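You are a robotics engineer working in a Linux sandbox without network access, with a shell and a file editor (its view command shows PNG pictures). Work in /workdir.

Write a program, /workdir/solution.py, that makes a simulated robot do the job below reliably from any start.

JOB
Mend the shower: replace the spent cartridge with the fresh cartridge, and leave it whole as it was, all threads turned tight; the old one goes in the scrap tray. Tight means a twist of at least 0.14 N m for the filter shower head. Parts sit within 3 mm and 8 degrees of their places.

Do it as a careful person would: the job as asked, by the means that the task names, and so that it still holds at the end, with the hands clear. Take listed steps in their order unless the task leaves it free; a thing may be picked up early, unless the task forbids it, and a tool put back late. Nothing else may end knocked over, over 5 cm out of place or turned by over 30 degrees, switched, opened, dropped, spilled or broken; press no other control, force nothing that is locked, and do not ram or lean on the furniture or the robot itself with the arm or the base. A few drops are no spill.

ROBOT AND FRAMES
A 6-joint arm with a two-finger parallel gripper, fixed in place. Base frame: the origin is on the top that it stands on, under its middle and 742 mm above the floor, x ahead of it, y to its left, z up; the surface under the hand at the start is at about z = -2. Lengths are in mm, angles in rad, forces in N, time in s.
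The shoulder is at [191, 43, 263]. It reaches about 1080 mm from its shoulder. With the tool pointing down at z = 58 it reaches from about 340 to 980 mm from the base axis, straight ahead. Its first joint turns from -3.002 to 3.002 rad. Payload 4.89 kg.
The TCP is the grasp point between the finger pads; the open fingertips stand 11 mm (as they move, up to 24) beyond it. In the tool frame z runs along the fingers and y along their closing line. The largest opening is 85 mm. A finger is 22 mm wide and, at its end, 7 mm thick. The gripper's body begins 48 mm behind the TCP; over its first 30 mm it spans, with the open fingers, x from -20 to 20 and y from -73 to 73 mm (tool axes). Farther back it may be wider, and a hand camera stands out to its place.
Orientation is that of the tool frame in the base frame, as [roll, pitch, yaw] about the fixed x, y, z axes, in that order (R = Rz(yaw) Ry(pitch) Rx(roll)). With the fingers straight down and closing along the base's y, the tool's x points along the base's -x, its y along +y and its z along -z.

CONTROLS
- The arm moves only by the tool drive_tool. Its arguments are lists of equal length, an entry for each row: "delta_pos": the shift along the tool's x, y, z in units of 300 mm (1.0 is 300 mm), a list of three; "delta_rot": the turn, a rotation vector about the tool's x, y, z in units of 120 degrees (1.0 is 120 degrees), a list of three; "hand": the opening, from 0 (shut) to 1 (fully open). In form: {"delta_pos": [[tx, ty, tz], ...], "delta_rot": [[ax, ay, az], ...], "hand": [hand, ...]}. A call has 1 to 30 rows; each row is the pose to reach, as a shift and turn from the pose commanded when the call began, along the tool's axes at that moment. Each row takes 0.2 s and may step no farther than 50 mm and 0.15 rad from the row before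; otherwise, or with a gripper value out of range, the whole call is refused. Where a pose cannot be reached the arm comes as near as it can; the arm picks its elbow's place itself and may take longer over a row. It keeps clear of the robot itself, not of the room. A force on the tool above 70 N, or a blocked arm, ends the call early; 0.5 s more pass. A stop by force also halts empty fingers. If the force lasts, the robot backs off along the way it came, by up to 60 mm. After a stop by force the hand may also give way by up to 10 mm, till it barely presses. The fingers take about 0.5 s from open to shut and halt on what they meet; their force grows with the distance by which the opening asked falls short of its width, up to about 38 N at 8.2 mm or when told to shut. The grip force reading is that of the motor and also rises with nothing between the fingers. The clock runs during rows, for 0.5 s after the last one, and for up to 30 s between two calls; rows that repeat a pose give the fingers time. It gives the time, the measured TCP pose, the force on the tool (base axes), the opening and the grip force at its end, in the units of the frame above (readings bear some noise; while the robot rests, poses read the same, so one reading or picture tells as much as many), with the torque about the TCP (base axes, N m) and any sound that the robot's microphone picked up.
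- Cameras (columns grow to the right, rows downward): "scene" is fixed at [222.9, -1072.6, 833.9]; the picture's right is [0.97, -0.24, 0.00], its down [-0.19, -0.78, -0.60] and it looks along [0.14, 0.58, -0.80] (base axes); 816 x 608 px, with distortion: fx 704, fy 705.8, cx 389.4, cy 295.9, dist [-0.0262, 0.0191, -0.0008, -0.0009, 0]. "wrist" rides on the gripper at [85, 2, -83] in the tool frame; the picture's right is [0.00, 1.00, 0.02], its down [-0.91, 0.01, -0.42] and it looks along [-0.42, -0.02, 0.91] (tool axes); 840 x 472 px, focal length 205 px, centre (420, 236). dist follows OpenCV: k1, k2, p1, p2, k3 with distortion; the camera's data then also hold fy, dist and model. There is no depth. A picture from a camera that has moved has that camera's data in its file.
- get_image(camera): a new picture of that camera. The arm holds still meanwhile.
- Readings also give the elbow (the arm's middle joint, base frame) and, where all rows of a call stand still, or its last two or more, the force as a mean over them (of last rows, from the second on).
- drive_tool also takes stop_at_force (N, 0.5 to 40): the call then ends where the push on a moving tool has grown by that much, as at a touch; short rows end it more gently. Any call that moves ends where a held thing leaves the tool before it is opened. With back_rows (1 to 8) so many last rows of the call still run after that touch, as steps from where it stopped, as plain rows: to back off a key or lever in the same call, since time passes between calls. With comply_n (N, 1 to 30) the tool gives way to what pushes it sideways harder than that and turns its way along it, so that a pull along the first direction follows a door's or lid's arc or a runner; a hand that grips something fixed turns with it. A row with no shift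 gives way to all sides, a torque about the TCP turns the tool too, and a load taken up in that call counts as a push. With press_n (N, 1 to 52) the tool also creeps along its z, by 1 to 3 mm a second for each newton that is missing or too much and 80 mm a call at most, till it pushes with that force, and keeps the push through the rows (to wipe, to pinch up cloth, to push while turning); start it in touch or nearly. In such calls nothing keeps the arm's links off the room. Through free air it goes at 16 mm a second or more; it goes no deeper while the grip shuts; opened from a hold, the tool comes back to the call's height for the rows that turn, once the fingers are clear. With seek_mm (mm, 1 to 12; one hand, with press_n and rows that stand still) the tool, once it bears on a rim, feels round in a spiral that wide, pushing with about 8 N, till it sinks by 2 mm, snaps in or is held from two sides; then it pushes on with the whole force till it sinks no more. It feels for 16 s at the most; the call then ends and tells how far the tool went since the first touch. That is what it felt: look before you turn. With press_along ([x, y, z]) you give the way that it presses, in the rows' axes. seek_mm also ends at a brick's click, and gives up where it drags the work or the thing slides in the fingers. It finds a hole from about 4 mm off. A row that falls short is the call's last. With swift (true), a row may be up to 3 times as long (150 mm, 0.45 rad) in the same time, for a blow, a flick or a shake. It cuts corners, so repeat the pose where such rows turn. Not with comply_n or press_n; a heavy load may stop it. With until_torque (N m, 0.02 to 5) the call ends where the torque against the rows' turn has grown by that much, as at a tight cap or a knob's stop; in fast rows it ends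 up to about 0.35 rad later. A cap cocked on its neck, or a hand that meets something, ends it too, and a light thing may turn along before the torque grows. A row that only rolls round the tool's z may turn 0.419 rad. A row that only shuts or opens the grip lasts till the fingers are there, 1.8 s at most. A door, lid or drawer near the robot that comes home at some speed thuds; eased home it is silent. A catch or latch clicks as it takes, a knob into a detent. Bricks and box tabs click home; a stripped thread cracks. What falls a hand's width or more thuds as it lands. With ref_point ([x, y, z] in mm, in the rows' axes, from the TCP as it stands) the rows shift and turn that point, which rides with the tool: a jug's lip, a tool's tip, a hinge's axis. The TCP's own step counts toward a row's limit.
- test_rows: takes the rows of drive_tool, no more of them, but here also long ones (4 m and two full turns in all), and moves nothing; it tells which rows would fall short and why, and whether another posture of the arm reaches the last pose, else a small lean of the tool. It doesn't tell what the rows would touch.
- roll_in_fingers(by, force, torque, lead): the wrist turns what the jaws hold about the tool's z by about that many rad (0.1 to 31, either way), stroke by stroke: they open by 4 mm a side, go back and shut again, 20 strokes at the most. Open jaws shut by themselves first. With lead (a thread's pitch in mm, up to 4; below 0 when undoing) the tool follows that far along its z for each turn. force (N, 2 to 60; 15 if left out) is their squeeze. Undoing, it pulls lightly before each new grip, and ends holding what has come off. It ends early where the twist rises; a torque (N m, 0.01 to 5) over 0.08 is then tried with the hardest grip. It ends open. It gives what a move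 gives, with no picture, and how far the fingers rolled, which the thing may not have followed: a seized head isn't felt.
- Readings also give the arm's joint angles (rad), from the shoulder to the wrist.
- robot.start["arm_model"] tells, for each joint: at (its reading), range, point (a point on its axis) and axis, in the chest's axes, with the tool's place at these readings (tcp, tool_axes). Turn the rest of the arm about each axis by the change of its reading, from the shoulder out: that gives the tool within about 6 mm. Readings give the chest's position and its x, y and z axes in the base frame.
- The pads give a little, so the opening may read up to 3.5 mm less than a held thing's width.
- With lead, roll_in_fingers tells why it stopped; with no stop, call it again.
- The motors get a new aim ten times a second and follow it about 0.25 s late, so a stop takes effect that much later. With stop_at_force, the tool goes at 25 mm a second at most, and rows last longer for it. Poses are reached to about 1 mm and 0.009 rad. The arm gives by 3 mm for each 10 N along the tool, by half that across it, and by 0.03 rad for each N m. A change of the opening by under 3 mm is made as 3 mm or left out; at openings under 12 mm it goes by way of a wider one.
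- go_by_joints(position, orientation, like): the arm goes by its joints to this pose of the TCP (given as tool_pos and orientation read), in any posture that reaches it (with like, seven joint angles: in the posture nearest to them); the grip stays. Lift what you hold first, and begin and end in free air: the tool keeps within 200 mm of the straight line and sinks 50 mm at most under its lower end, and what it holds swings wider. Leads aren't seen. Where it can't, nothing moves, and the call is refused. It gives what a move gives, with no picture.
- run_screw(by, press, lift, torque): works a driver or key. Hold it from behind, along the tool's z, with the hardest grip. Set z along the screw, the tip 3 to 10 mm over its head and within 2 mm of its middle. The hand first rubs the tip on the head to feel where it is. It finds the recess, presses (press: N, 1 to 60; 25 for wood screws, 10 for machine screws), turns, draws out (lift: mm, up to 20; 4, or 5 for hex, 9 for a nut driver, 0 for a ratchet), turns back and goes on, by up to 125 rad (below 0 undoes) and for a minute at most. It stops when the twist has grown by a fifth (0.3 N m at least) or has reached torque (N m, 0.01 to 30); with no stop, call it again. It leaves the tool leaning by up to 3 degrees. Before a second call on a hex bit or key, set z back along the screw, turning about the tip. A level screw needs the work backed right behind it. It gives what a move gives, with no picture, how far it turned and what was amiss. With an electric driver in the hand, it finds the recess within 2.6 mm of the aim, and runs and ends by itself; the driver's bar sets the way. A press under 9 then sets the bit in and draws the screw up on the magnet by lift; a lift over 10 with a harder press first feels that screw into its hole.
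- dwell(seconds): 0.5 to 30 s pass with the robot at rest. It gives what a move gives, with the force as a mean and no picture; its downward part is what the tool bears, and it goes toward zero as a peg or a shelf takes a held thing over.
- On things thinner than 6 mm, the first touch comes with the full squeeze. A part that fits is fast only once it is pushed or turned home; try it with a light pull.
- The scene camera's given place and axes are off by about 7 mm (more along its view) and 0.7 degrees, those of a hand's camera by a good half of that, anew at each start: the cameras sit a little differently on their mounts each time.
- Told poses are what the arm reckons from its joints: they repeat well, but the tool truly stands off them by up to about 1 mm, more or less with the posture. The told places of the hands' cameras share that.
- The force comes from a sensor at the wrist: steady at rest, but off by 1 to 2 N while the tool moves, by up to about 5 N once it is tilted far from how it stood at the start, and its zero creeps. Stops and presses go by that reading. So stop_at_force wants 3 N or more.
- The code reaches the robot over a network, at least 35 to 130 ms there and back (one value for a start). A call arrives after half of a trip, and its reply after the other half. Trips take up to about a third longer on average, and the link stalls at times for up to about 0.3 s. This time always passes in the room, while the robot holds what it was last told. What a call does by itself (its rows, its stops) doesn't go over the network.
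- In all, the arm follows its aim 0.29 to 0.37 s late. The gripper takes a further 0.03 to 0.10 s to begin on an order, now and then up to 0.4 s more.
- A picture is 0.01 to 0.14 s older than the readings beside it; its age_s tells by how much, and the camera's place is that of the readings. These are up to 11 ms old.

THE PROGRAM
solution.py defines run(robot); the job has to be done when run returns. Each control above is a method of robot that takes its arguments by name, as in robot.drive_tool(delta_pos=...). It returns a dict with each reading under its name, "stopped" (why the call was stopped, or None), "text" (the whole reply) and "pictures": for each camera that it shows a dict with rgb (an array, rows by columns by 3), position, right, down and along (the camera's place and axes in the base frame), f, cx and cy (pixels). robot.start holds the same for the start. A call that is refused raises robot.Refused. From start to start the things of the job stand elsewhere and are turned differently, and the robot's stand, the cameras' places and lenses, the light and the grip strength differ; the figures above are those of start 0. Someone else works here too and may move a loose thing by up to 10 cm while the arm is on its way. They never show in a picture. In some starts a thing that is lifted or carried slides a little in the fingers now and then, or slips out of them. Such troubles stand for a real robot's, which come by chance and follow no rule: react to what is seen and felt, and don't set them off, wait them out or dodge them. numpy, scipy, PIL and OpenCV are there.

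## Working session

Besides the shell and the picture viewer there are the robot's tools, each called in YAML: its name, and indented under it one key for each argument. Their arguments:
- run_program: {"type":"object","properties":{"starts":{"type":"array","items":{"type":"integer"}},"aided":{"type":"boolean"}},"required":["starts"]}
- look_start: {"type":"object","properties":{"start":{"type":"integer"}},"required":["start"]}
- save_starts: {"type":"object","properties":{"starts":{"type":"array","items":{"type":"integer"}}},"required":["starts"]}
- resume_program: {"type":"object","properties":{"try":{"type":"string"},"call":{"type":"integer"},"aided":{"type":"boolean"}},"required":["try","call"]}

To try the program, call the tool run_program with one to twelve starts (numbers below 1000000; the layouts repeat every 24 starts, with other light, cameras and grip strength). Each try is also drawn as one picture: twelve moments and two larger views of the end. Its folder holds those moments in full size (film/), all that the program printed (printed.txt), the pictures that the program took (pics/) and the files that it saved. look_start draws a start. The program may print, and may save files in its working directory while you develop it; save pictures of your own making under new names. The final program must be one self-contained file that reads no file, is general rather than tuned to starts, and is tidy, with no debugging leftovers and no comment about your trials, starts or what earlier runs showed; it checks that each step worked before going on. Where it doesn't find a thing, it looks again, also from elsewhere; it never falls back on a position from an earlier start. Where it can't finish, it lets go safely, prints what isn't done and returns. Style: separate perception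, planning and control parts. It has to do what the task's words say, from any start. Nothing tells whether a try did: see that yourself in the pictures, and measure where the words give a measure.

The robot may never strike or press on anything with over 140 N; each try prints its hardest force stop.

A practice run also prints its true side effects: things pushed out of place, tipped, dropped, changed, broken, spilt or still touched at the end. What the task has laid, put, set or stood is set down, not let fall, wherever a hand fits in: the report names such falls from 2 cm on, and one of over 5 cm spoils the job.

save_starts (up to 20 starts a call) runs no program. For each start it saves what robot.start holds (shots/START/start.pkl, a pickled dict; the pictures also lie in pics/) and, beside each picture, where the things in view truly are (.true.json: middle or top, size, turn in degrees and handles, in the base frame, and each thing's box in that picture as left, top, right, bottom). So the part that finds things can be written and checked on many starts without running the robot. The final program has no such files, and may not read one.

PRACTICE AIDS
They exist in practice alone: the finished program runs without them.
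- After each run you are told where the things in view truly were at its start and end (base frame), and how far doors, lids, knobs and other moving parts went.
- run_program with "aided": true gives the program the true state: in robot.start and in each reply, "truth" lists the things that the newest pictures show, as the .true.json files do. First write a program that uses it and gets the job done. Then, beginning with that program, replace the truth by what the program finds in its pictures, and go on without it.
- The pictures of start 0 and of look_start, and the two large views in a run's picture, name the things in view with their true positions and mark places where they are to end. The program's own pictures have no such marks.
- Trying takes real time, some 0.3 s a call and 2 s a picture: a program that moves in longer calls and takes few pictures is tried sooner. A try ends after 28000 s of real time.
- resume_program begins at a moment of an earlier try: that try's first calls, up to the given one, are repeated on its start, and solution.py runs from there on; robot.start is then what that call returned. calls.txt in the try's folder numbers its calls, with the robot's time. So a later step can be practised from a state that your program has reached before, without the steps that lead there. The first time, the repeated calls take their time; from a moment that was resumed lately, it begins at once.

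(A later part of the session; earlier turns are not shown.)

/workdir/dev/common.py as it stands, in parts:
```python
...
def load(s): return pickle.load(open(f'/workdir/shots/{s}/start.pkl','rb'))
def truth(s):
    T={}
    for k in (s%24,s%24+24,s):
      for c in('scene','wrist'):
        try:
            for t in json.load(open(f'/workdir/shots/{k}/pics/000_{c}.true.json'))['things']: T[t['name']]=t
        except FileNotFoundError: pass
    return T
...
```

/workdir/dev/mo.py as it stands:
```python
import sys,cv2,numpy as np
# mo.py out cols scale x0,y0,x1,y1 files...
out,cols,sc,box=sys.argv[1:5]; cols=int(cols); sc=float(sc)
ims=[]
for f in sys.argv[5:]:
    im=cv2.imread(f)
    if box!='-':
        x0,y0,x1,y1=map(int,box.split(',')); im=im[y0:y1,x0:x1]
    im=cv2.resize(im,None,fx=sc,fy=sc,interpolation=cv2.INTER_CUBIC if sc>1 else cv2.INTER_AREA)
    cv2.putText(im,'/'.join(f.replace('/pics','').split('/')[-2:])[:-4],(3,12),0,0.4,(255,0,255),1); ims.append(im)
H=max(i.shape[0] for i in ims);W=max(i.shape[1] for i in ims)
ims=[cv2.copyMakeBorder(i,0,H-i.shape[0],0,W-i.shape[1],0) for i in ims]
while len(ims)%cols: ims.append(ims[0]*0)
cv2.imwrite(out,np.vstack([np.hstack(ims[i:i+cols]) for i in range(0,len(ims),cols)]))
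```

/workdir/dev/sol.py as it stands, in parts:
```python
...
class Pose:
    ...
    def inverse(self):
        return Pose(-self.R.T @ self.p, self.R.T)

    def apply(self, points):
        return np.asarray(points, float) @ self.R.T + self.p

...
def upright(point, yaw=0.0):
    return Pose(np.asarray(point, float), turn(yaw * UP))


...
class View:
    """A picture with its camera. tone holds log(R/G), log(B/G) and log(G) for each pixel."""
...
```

View /workdir/dev/a.png

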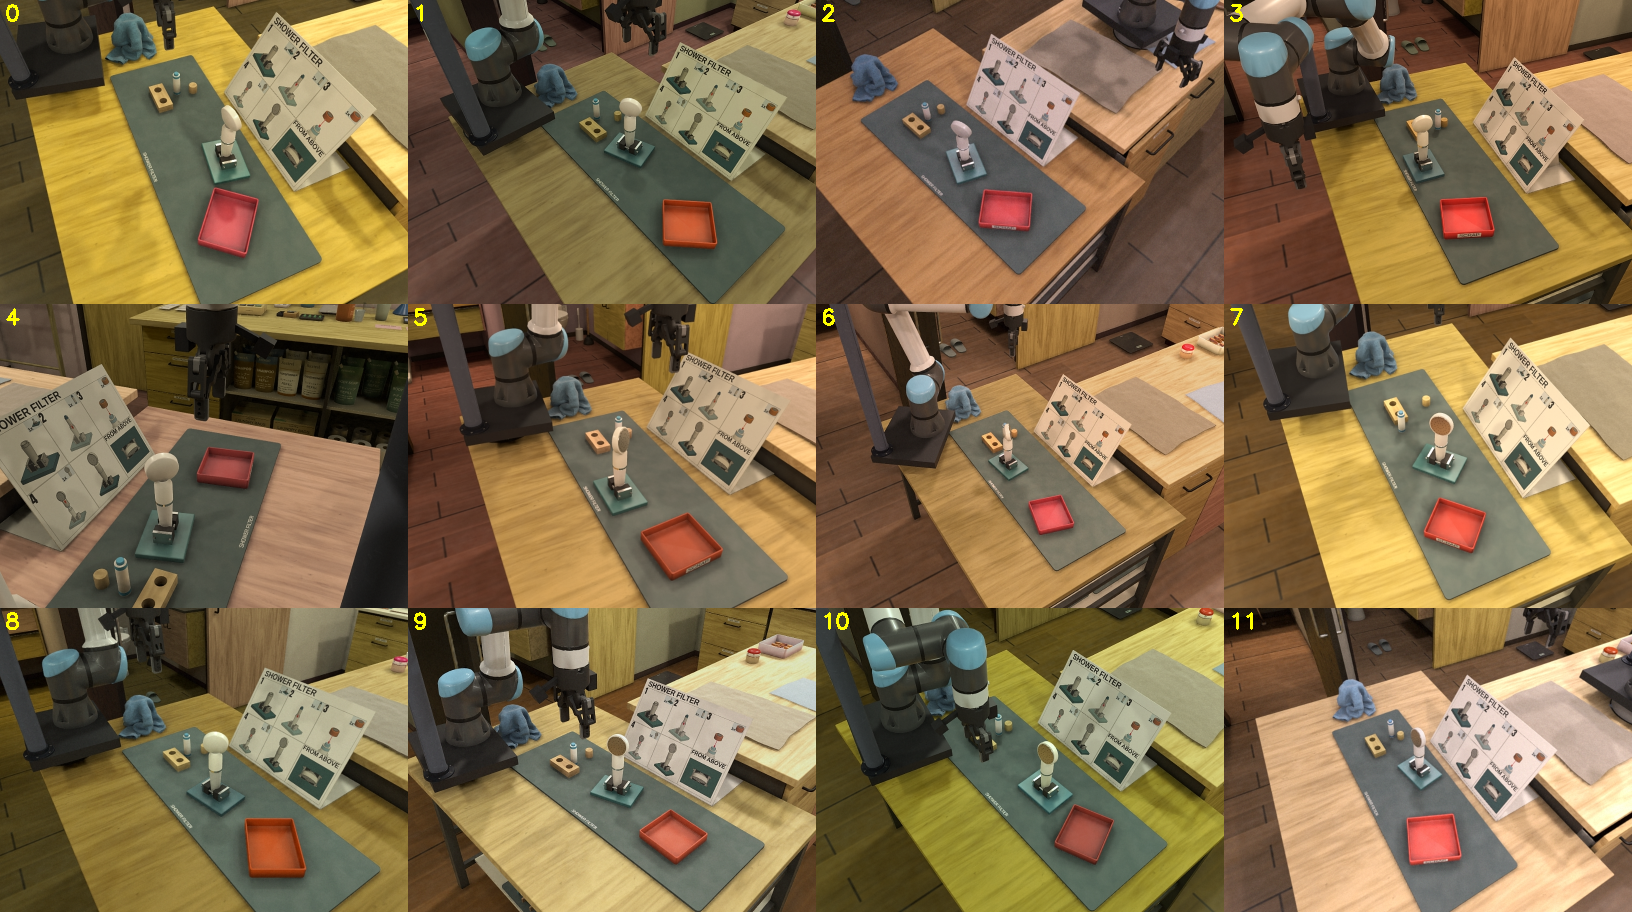

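View /workdir/dev/b.png

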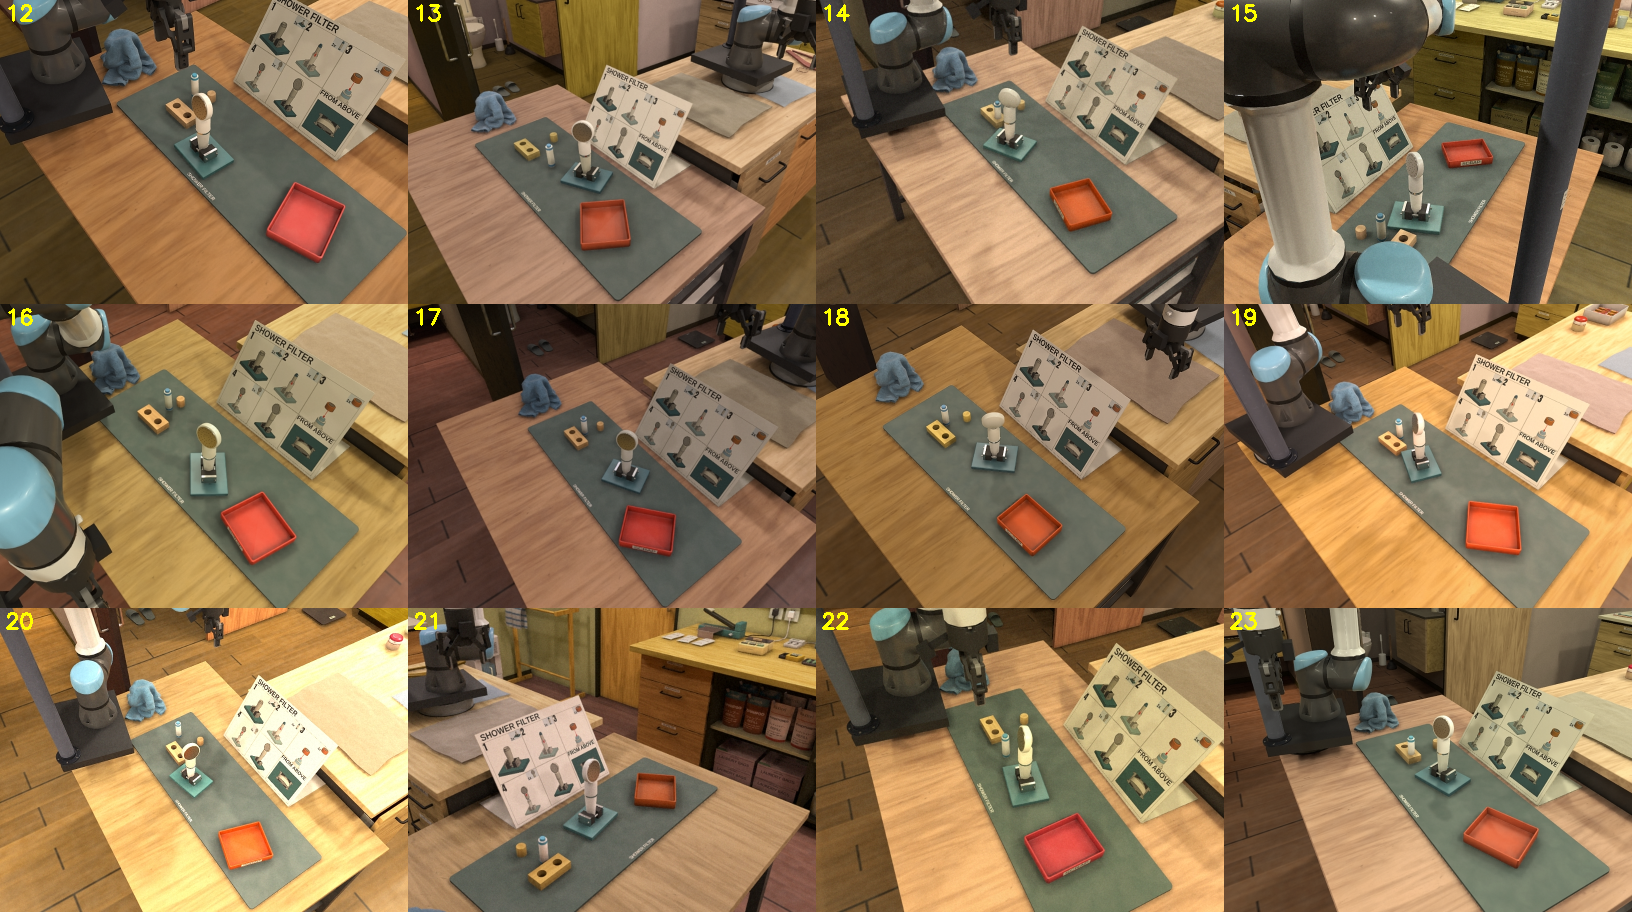

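```bash
cd /workdir && cat dev/e2.py; for r in 008 009 010; do echo == $r; tail -25 runs/${r}_start0/printed.txt | cut -c1-220; done; cat > dev/t2.py <<'E'
from common import *
from sol import *
for s in range(24):
    T=truth(s); m=T['shower kit board']; l=T['shower filter leaflet']; M=upright(m['centre'],np.radians(m['yaw'])).inverse()
    print(s,M.apply(l['centre'])[:2].round(),l['yaw']-m['yaw'],l['size'],m['size'],'base',M.apply([60,0,0])[:2].round(),'h',M.apply(T['clamped shower handle']['centre'])[:2].round(),'tray',M.apply(T['scrap tray']['top'])[:2].round())
E
cd dev && python t2.py
```

```text
def run(robot):
    a=Arm(robot); R=down(a.yaw); H=np.array([453.2,-540.7]); 
    P=lambda xy,z:np.array([xy[0],xy[1],z])
    park=[330,-430]
    a.move(P(park,262),R); a.move(P(park,105),R); a.move(P(park,80),R,step=2,stop_at_force=4); a.log('head down'); zh=a.p[2]; a.pic()
    a.move(hand=85,hold=2); a.log(); a.pic(); show(a,'head'); a.move(P(park,200),R); a.pic(); show(a,'head')
    a.move(P(H,200),R); a.pic(); a.move(P(H,175),R,hand=45,step=10); a.pic()
    a.move(P(H,159),R,step=5); a.move(P(H,159),R); a.log(); a.pic()
    a.move(hand=21,hold=3); a.log('cap'); a.pic(); show(a,'cap','spent')
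    for i in range(4):
        a.move(a.p+[0,0,3],step=1,hold=2); a.log('lift')
    a.move(P(H,200),R,step=10); a.pic(); show(a,'cap','spent')
    cp=[330,-560]
    a.move(P(cp,200),R); a.move(P(cp,45),R); a.pic(); a.move(P(cp,15),R,step=2,stop_at_force=4); a.log('cap down'); zc=a.p[2]+0.5
    a.move(hand=45,hold=2); a.pic(); show(a,'cap'); a.move(P(cp,70),R); a.pic(); a.move(P(cp,200),R); a.move(P(H,200),R); a.move(P(H,170),R); a.pic()
    a.move(P(H,141),R,step=5); a.move(P(H,141),R); a.pic(); a.move(hand=0,hold=3); a.log('spent'); a.pic()
    for i in range(4):
        a.move(a.p+[0,0,3],step=1,hold=2); a.log('lift')
    a.move(P(H,230),R,step=10); a.log(); a.pic(); show(a,'spent')
    tp=[406,-730]
    a.move(P(tp,230),R); a.pic(); a.move(P(tp,110),R); a.move(P(tp,80),R,step=2,stop_at_force=4); a.log('spent down')
    a.move(hand=45,hold=2); a.move(P(tp,200),R); a.pic(); show(a,'spent')
    a.move(P(H,200),R); a.move(P(H,150),R); a.pic(); a.move(P(H,230),R)
    F=[377,-238]
    a.move(P(F,230),R); a.move(P(F,130),R); a.pic(); a.move(P(F,94),R,step=5); a.move(P(F,94),R); a.pic(); a.move(hand=0,hold=3); a.log('fresh'); a.pic()
    a.move(P(F,230),R); a.move(P(H,230),R); a.move(P(H,208),R,step=10); a.move(P(H,208),R); a.pic(); show(a,'fresh')
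    a.move(P(H,130),R,step=4,stop_at_force=5); a.log('insert'); a.pic(); show(a,'fresh')
    a.move(hand=45,hold=2); a.move(P(H,200),R); a.pic(); show(a,'fresh')
    a.move(P(cp,200),R); a.move(P(cp,60),R); a.move(P(cp,zc),R,step=5); a.move(P(cp,zc),R); a.move(hand=21,hold=3); a.log('cap'); a.pic()
    a.move(P(cp,200),R); a.move(P(H,200),R); a.move(P(H,172),R,step=8); a.move(P(H,172),R); a.pic(); show(a,'cap','fresh')
    a.move(P(H,150),R,step=1,stop_at_force=5); a.log('cap on'); a.pic(); show(a,'cap','fresh')
    a.move(hand=45,hold=2); a.move(P(H,180),R); a.pic(); show(a,'cap','fresh')
    a.move(P(park,200),R,hand=85); a.move(P(park,zh),R,step=10); a.move(P(park,zh),R); a.move(hand=0,hold=3); a.log('head')
    a.move(P(park,250),R); a.move(P(H,250),R); a.move(P(H,242),R);a.move(P(H,242),R); a.pic(); show(a,'head')
    a.move(P(H,190),R,step=3,stop_at_force=5); a.log('head on'); a.pic(); show(a,'head')
== 008
4 t 245.6 p [454.0, -540.3, 200.5] o [-3.138, 0.004, 0.314] F [3.0, 2.3, 4.4] T [0.26, -0.02, 0.04] op 67.5 37.7  []
    [('clamped shower handle', [452.0, -541.0, 60.0], -90.0, 0), ('filter shower head', [452.0, -541.0, 165.0], 108.0, 0)]
grip t 252.6 p [452.5, -540.9, 201.2] o [-3.141, -0.007, -2.829] F [-0.04, 0.18, -0.07] T [0.03, -0.03, -0.03] op 67.5 38.0  []
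5 t 256.7 p [453.8, -540.5, 199.4] o [-3.142, 0.002, 0.321] F [0.0, 0.4, 0.4] T [0.0, -0.04, -0.21] op 67.5 38.0 stopped in row 16: the torque grew by the amo []
stopped in row 16: the torque grew by the amount asked; the commanded pose is now the measured one
    [('clamped shower handle', [452.0, -541.0, 60.0], -90.0, 0), ('filter shower head', [452.0, -541.0, 164.0], -72.0, 0)]
dwell t 258.4 p [453.8, -540.5, 199.4] o [-3.142, 0.0, 0.323] F [0.16, 0.49, 0.21] T [-0.02, -0.03, -0.21] op 67.5 37.2  []
more t 259.9 p [453.8, -540.5, 199.4] o [-3.142, 0.0, 0.312] F [-0.12, 0.04, 0.11] T [0.02, -0.03, 0.24] op 67.5 37.8  []
    [('clamped shower handle', [452.0, -541.0, 60.0], -90.0, 0), ('filter shower head', [452.0, -541.0, 164.0], -72.0, 0)]
more t 261.3 p [453.8, -540.5, 199.4] o [-3.142, 0.0, 0.292] F [-0.17, 0.02, 0.36] T [-0.01, -0.05, 0.24] op 67.5 37.8  []
    [('clamped shower handle', [452.0, -541.0, 60.0], -90.0, 0), ('filter shower head', [452.0, -541.0, 164.0], -74.0, 0)]
more t 262.8 p [453.8, -540.6, 199.4] o [-3.141, 0.0, 0.264] F [0.1, -0.1, 0.16] T [0.0, 0.02, 0.25] op 67.5 37.5  []
    [('clamped shower handle', [452.0, -541.0, 60.0], -90.0, 0), ('filter shower head', [452.0, -541.0, 164.0], -75.0, 0)]
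more t 264.2 p [453.8, -540.6, 199.3] o [3.142, 0.0, 0.243] F [-0.23, 0.09, 0.34] T [-0.05, -0.03, 0.26] op 67.5 37.7  []
    [('clamped shower handle', [452.0, -541.0, 60.0], -90.0, 0), ('filter shower head', [452.0, -541.0, 164.0], -76.0, 0)]
more t 265.6 p [453.8, -540.6, 199.3] o [-3.141, 0.002, 0.215] F [-0.12, 0.36, -0.01] T [-0.08, -0.03, 0.25] op 67.5 37.7  []
    [('clamped shower handle', [452.0, -541.0, 60.0], -90.0, 0), ('filter shower head', [452.0, -541.0, 164.0], -78.0, 0)]
more t 267.0 p [453.8, -540.6, 199.3] o [-3.141, 0.002, 0.194] F [-0.46, -0.04, -0.21] T [0.0, -0.06, 0.25] op 67.5 37.6  []
    [('clamped shower handle', [452.0, -541.0, 60.0], -90.0, 0), ('filter shower head', [452.0, -541.0, 164.0], -79.0, 0)]
more t 268.4 p [453.8, -540.6, 199.3] o [3.142, 0.002, 0.176] F [-0.39, -0.23, -0.03] T [-0.02, -0.01, 0.56] op 67.5 37.9  []
    [('clamped shower handle', [452.0, -541.0, 60.0], -90.0, 0), ('filter shower head', [452.0, -541.0, 164.0], -80.0, 0)]
more t 269.8 p [454.0, -540.6, 199.3] o [-3.142, 0.002, 0.169] F [-0.34, -0.39, 0.0] T [-0.05, -0.04, 1.28] op 67.5 38.0  []
    [('clamped shower handle', [452.0, -541.0, 60.0], -90.0, 0), ('filter shower head', [452.0, -541.0, 164.0], -80.0, 0)]
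 t 271.4 p [454.0, -540.7, 199.3] o [3.141, 0.002, 0.135] F [-0.24, 0.04, -0.02] T [-0.03, -0.09, -0.01] op 85.3 0.0  []
    [('clamped shower handle', [452.0, -541.0, 60.0], -90.0, 0), ('filter shower head', [452.0, -541.0, 164.0], -80.0, 0)]
== 009
in yaw 178.0 z 168.0 [110.0, 227.0] tool 88.3 197.5 Tz 0.04 Fz 4.9 
in yaw 88.0 z 168.0 [110.0, 226.0] tool -1.6 196.9 Tz 0.03 Fz 2.8 
in yaw -2.0 z 167.0 [109.0, 225.0] tool 88.6 196.4 Tz 0.02 Fz 4.9 
in yaw -92.0 z 166.0 [108.0, 225.0] tool -1.5 195.8 Tz 0.03 Fz 5.2 
in yaw 178.0 z 166.0 [107.0, 224.0] tool 88.5 194.8 Tz 0.03 Fz 4.9 
in yaw 89.0 z 165.0 [107.0, 223.0] tool -1.4 194.3 Tz 0.03 Fz 4.7 
in yaw -1.0 z 164.0 [106.0, 223.0] tool 88.4 193.5 Tz 0.03 Fz 4.2 
in yaw -78.0 z 164.0 [105.0, 222.0] tool 11.9 192.8 Tz -0.19 Fz 1.1 stopped in row 10:
0.21 0.2 0.25 0.23 0.24 0.7 end yaw -90.0 z 164.0 [105.0, 222.0] tool -0.2 192.7 Tz 0.7 Fz 0.4 
off yaw -90.0 z 172.0 [114.0, 230.0] tool 179.6 201.5 Tz 0.03 Fz -0.7 stopped in row 3: 
turned yaw -147.0 z 172.0 [113.0, 230.0] tool 122.6 201.0 Tz 0.0 Fz -2.7 
set yaw -147.0 z 172.0 [113.0, 230.0] tool 122.6 201.0 Tz -0.02 Fz 0.3 stopped in row 4: 
in yaw 123.0 z 171.0 [113.0, 229.0] tool 32.5 200.5 Tz 0.04 Fz 4.7 
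in yaw 33.0 z 170.0 [112.0, 228.0] tool 122.5 199.9 Tz 0.04 Fz 4.3 
in yaw -57.0 z 169.0 [111.0, 228.0] tool 32.7 199.3 Tz 0.05 Fz 5.2 
in yaw -146.0 z 169.0 [110.0, 227.0] tool 122.7 198.4 Tz 0.05 Fz 4.7 
in yaw 124.0 z 168.0 [110.0, 226.0] tool 32.6 197.3 Tz 0.04 Fz 4.6 
in yaw 34.0 z 167.0 [109.0, 226.0] tool 122.8 197.0 Tz 0.03 Fz 4.0 
in yaw -56.0 z 167.0 [108.0, 225.0] tool 32.7 196.2 Tz 0.03 Fz 4.1 
in yaw -146.0 z 166.0 [108.0, 224.0] tool 122.6 195.7 Tz 0.04 Fz 4.5 
in yaw 124.0 z 165.0 [107.0, 223.0] tool 32.9 195.2 Tz 0.02 Fz 5.1 
in yaw 34.0 z 165.0 [106.0, 223.0] tool 122.8 194.2 Tz 0.03 Fz 4.9 
in yaw -56.0 z 164.0 [106.0, 222.0] tool 32.9 193.7 Tz 0.02 Fz 3.5 
in yaw -73.0 z 164.0 [105.0, 222.0] tool -164.6 193.6 Tz -0.15 Fz 0.7 stopped in row 4: 
0.16 0.18 0.2 0.24 0.24 0.24 0.24 0.71 end yaw -90.0 z 164.0 [105.0, 222.0] tool 178.7 193.5 Tz 0.71 Fz 0.3 
== 010
in yaw -91.0 z 169.0 [110.0, 227.0] tool -2.5 199.3 Tz 0.04 Fz 5.4 
in yaw 179.0 z 168.0 [110.0, 226.0] tool 87.4 199.0 Tz 0.03 Fz 5.2 
in yaw 89.0 z 167.0 [109.0, 225.0] tool -2.8 198.1 Tz 0.03 Fz 3.3 
in yaw -2.0 z 166.0 [108.0, 225.0] tool 87.2 197.7 Tz 0.03 Fz 4.4 
in yaw -92.0 z 166.0 [107.0, 224.0] tool -2.9 196.9 Tz 0.03 Fz 4.7 
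in yaw 178.0 z 165.0 [107.0, 223.0] tool 86.8 196.2 Tz 0.03 Fz 4.5 
in yaw 88.0 z 164.0 [106.0, 223.0] tool -3.2 195.3 Tz 0.04 Fz 6.1 
in yaw 8.0 z 164.0 [105.0, 222.0] tool 96.3 194.8 Tz -0.16 Fz 0.9 stopped in row 10:
0.14 0.17 0.19 0.22 0.23 0.22 0.23 0.64 end yaw -9.0 z 164.0 [105.0, 222.0] tool 79.6 194.7 Tz 0.64 Fz 0.1 
off yaw 80.0 z 182.0 [124.0, 240.0] tool 169.1 212.8 Tz -0.02 Fz -0.2 
turned yaw 137.0 z 182.0 [124.0, 240.0] tool -133.3 212.7 Tz 0.0 Fz -0.5 
set yaw 137.0 z 172.0 [114.0, 230.0] tool -133.4 203.1 Tz -0.02 Fz 1.5 stopped in row 7: 
in yaw 47.0 z 171.0 [113.0, 230.0] tool 136.6 202.0 Tz 0.03 Fz 5.8 
in yaw -42.0 z 171.0 [112.0, 229.0] tool 46.7 201.4 Tz 0.03 Fz 3.6 
in yaw -133.0 z 170.0 [112.0, 228.0] tool -43.4 200.8 Tz 0.03 Fz 4.5 
in yaw 137.0 z 169.0 [111.0, 228.0] tool 46.3 200.4 Tz 0.02 Fz 3.6 
in yaw 48.0 z 169.0 [110.0, 227.0] tool -43.6 199.7 Tz 0.03 Fz 5.9 
in yaw -43.0 z 168.0 [110.0, 226.0] tool 46.2 199.2 Tz 0.02 Fz 5.3 
in yaw -133.0 z 167.0 [109.0, 225.0] tool -43.6 198.3 Tz 0.03 Fz 4.3 
in yaw 137.0 z 166.0 [108.0, 225.0] tool 46.4 197.1 Tz 0.03 Fz 3.7 
in yaw 47.0 z 166.0 [107.0, 224.0] tool -43.6 196.5 Tz 0.03 Fz 3.5 
in yaw -43.0 z 165.0 [107.0, 223.0] tool 46.3 195.7 Tz 0.02 Fz 4.2 
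in yaw -133.0 z 164.0 [106.0, 223.0] tool -43.8 195.3 Tz 0.01 Fz 3.3 
in yaw 146.0 z 164.0 [105.0, 222.0] tool 55.0 194.5 Tz -0.15 Fz 0.8 stopped in row 10:
0.16 0.18 0.21 0.2 0.23 0.23 0.25 0.72 end yaw 129.0 z 164.0 [105.0, 222.0] tool 38.1 194.4 Tz 0.72 Fz 0.8 
0 [ 12. 284.] 2.0 [420.0, 193.0, 265.0] [833.0, 312.0, 36.0] base [-533. -243.] h [63. 61.] tray [243. -15.]
1 [ 13. 280.] 0.0 [420.0, 193.0, 265.0] [863.0, 324.0, 37.0] base [-533. -238.] h [-84.  12.] tray [248. -50.]Traceback (most recent call last):
  File "/workdir/dev/t2.py", line 4, in <module>
    T=truth(s); m=T['shower kit board']; l=T['shower filter leaflet']; M=upright(m['centre'],np.radians(m['yaw'])).inverse()
                  ~^^^^^^^^^^^^^^^^^^^^
KeyError: 'shower kit board'
```

```bash
cd /workdir && python dev/mo.py dev/a.png 3 2 230,0,560,240 shots/4/pics/000_scene.png shots/28/pics/000_scene.png shots/15/pics/000_scene.png
```

```text
(no output)
```

View /workdir/dev/a.png

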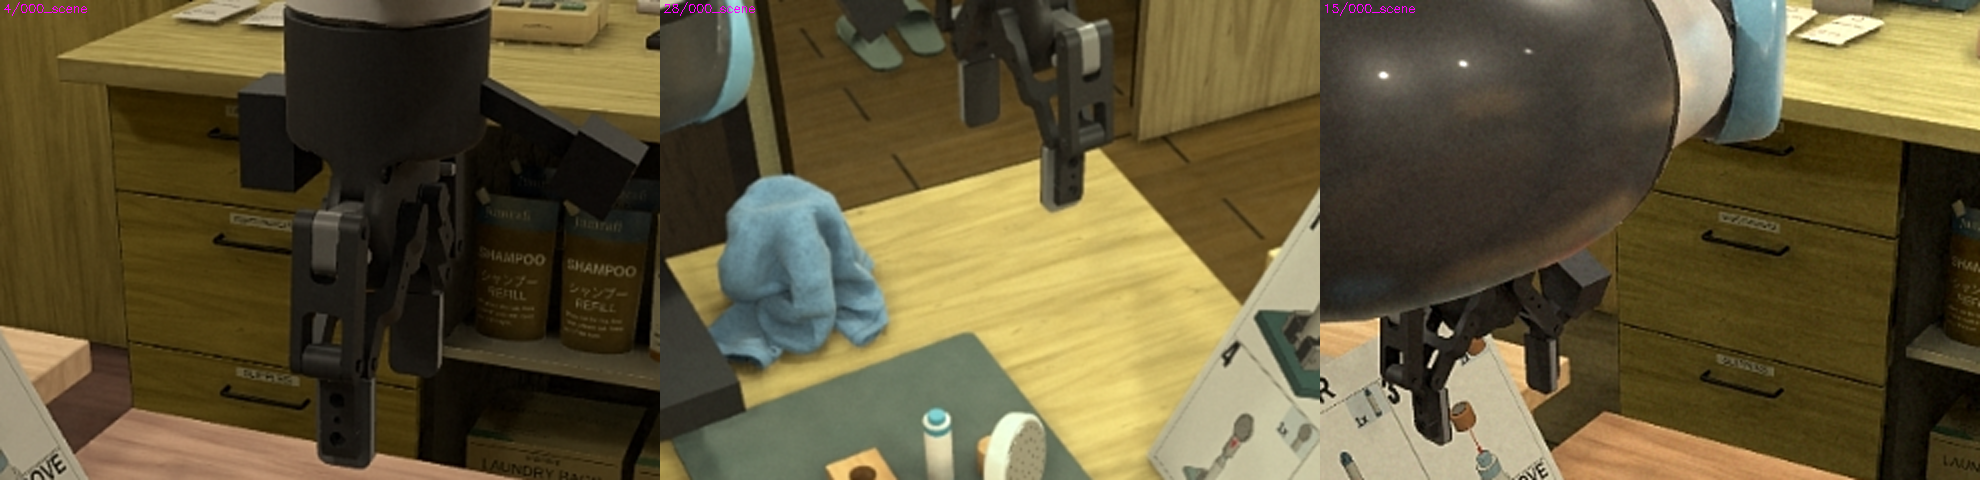

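```bash
cd /workdir && cat > dev/t2.py <<'E'
from common import *
from sol import *
for s in range(24):
    T=truth(s); st=load(s); tool=Pose(np.array(st['tool_pos']),Rotation.from_euler('xyz',st['orientation']).as_matrix()); cam=tool.inverse()@View(st['pictures']['wrist']).told
    print(s,cam.p.round(),cam.axis,end=' ')
    if 'shower kit board' not in T: print(list(T)); continue
    m=T['shower kit board']; l=T['shower filter leaflet']; M=upright(m['centre'],np.radians(m['yaw'])).inverse()
    print(M.apply(l['centre'])[:2].round(),l['yaw']-m['yaw'],m['size'][:2],'base',M.apply([60,0,0])[:2].round(),'h',M.apply(T['clamped shower handle']['centre'])[:2].round(),'tray',M.apply(T['scrap tray']['top'])[:2].round())
E
cd dev && python t2.py; sed -n '/^def run/,$p' ../runs/010_start0/solution.py; grep -n "def roll" -A6 lib0.py
```

```text
0 [ 87.   2. -82.] [-0.42 -0.02  0.91] [ 12. 284.] 2.0 [833.0, 312.0] base [-533. -243.] h [63. 61.] tray [243. -15.]
1 [ 81.  -4. -80.] [-0.36 -0.04  0.93] [ 13. 280.] 0.0 [863.0, 324.0] base [-533. -238.] h [-84.  12.] tray [248. -50.]
2 [ 82.  -0. -80.] [-0.49 -0.01  0.87] ['clamped shower handle', 'fresh cartridge', 'filter shower head', 'scrap tray', 'shower filter leaflet', 'brown hand towel']
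3 [ 83.   4. -78.] [-0.4  -0.    0.92] ['clamped shower handle', 'fresh cartridge', 'filter shower head', 'scrap tray']
4 [ 83.   5. -77.] [-0.36  0.02  0.93] def run(robot):
    a=Arm(robot)
    for off in (0,1.0):
        loosen(a)
        if off: roll(a,-off if a.last['joint angles'][-1]>-1.8 else 3*off,10); hd(a,'turned')
        a.move(P(H,a.p[2]),down(a.yaw)); a.move(P(H,a.p[2]-20),down(a.yaw),step=2,stop_at_force=5); hd(a,'set')
        tighten(a)Traceback (most recent call last):
  File "/workdir/dev/t2.py", line 7, in <module>
    m=T['shower kit board']; l=T['shower filter leaflet']; M=upright(m['centre'],np.radians(m['yaw'])).inverse()
                               ~^^^^^^^^^^^^^^^^^^^^^^^^^
KeyError: 'shower filter leaflet'
```

```bash
cd /workdir/dev && sed -i "s/if 'shower kit board' not in T: print(list(T)); continue/if 'shower kit board' not in T or 'shower filter leaflet' not in T: print([k for k in T if k.split()[-1] not in ('handle','cartridge','head','tray')]); continue/" t2.py && python t2.py | tail -20; grep -n -A14 "^def tighten\|^def loosen" ../runs/010_start0/solution.py | cut -c1-200; grep -A4 "^def roll" ../runs/010_start0/solution.py
```

```text
0 [ 87.   2. -82.] [-0.42 -0.02  0.91] [ 12. 284.] 2.0 [833.0, 312.0] base [-533. -243.] h [63. 61.] tray [243. -15.]
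1 [ 81.  -4. -80.] [-0.36 -0.04  0.93] [ 13. 280.] 0.0 [863.0, 324.0] base [-533. -238.] h [-84.  12.] tray [248. -50.]
2 [ 82.  -0. -80.] [-0.49 -0.01  0.87] ['shower filter leaflet', 'brown hand towel']
3 [ 83.   4. -78.] [-0.4  -0.    0.92] []
4 [ 83.   5. -77.] [-0.36  0.02  0.93] ['shower kit board']
5 [ 87.  -1. -82.] [-0.41 -0.01  0.91] 46:def tighten(a):
47-    for k in range(20):
48-        if a.last['joint angles'][-1]>1.3: regrip(a,-np.pi)
49-        roll(a,np.pi/2,10,press_n=5,until_torque=0.1); hd(a,'in')
50-        if a.last['stopped']: break
51-    for k in range(20):
52-        a.rows([[0,0,0]]*2,[[0,0,0.04]]*2)
53-        print(a.last['wrist_torque'][2],end=' ')
54-        if a.last['wrist_torque'][2]>0.4: break
55-    hd(a,'end')
56:def loosen(a):
57-    for k in range(13):
58-        if a.last['joint angles'][-1]<-1.3: regrip(a,np.pi)
59-        roll(a,-np.pi/2,6,dz=-0.75)
60-    a.move(a.p+[0,0,10],step=2,stop_at_force=6); hd(a,'off')
61-def run(robot):
62-    a=Arm(robot)
63-    for off in (0,1.0):
64-        loosen(a)
65-        if off: roll(a,-off if a.last['joint angles'][-1]>-1.8 else 3*off,10); hd(a,'turned')
66-        a.move(P(H,a.p[2]),down(a.yaw)); a.move(P(H,a.p[2]-20),down(a.yaw),step=2,stop_at_force=5); hd(a,'set')
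67-        tighten(a)
def roll(a,ang,n,dz=0,**kw): return a.rows([[0,0,dz*(j+1)/n] for j in range(n)],[[0,0,ang*(j+1)/n] for j in range(n)],**kw)
def regrip(a,ang):
    z=a.p[2]; y=a.yaw-ang; a.move(hand=85,hold=2); roll(a,ang,8); a.move(P(H,z-0.7),down(y)); a.move(hand=0,hold=3)
def tighten(a):
    for k in range(20):Traceback (most recent call last):
  File "/workdir/dev/t2.py", line 8, in <module>
    print(M.apply(l['centre'])[:2].round(),l['yaw']-m['yaw'],m['size'][:2],'base',M.apply([60,0,0])[:2].round(),'h',M.apply(T['clamped shower handle']['centre'])[:2].round(),'tray',M.apply(T['scrap tray']['top'])[:2].round())
                                                                                                                                                                                             ~~~~~~~~~~~~~~~^^^^^^^
KeyError: 'top'
```

```bash
cd /workdir/dev && sed -i "s/T\['scrap tray'\]\['top'\]/T['scrap tray'].get('top') or T['scrap tray']['centre']/" t2.py && python t2.py | tail -19; python -c "
from common import *
print(truth(5)['scrap tray'])"
```

```text
5 [ 87.  -1. -82.] [-0.41 -0.01  0.91] [-71. 295.] 5.0 [844.0, 316.0] base [-507. -233.] h [ 16. -69.] tray [247. -21.]
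6 [ 81.  -2. -76.] [-0.5   0.03  0.86] []
7 [ 82.   2. -81.] [-0.48 -0.07  0.87] ['blue pyjama top', 'shower filter leaflet']
8 [ 82.  -1. -77.] [-0.46  0.01  0.89] ['shower kit board']
9 [ 80.   0. -83.] [-0.39 -0.04  0.92] []
10 [ 88.   0. -83.] [-0.47  0.05  0.88] ['shower kit board']
11 [ 77.  -5. -79.] [-0.39  0.06  0.92] ['brown hand towel', 'shower filter leaflet']
12 [ 82.  -5. -79.] [-0.47 -0.02  0.88] ['shower kit board']
13 [ 85.  -1. -80.] [-0.45  0.04  0.89] []
14 [ 79.   2. -83.] [-0.38 -0.06  0.92] ['shower kit board']
15 [ 84.  -1. -79.] [-0.48  0.02  0.88] [  5. 299.] -2.0 [871.0, 327.0] base [-522. -212.] h [-117.  -10.] tray [245.  -4.]
16 [ 80.  -2. -79.] [-0.47  0.05  0.88] []
17 [ 80.   5. -81.] [-0.41  0.    0.91] ['shower filter leaflet', 'brown hand towel']
18 [ 78.  -0. -80.] [-0.4  -0.05  0.91] ['shower filter leaflet', 'brown hand towel']
19 [ 81.   4. -83.] [-0.42 -0.01  0.91] []
20 [ 83.   3. -79.] [-0.47  0.03  0.88] []
21 [ 84.  -1. -80.] [-0.39 -0.01  0.92] ['brown hand towel', 'shower filter leaflet']
22 [ 84.  -6. -80.] [-0.37  0.06  0.93] ['shower kit board']
23 [ 81.  -2. -83.] [-0.44  0.02  0.9 ] []
{'name': 'scrap tray', 'centre': [350.0, -728.0, 15.0], 'size': [144.0, 135.0, 28.0], 'yaw': 8.0, 'tilt': 0, 'foot_top_z': [1.0, 29.0], 'box': [269, 127, 361, 211]}
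```

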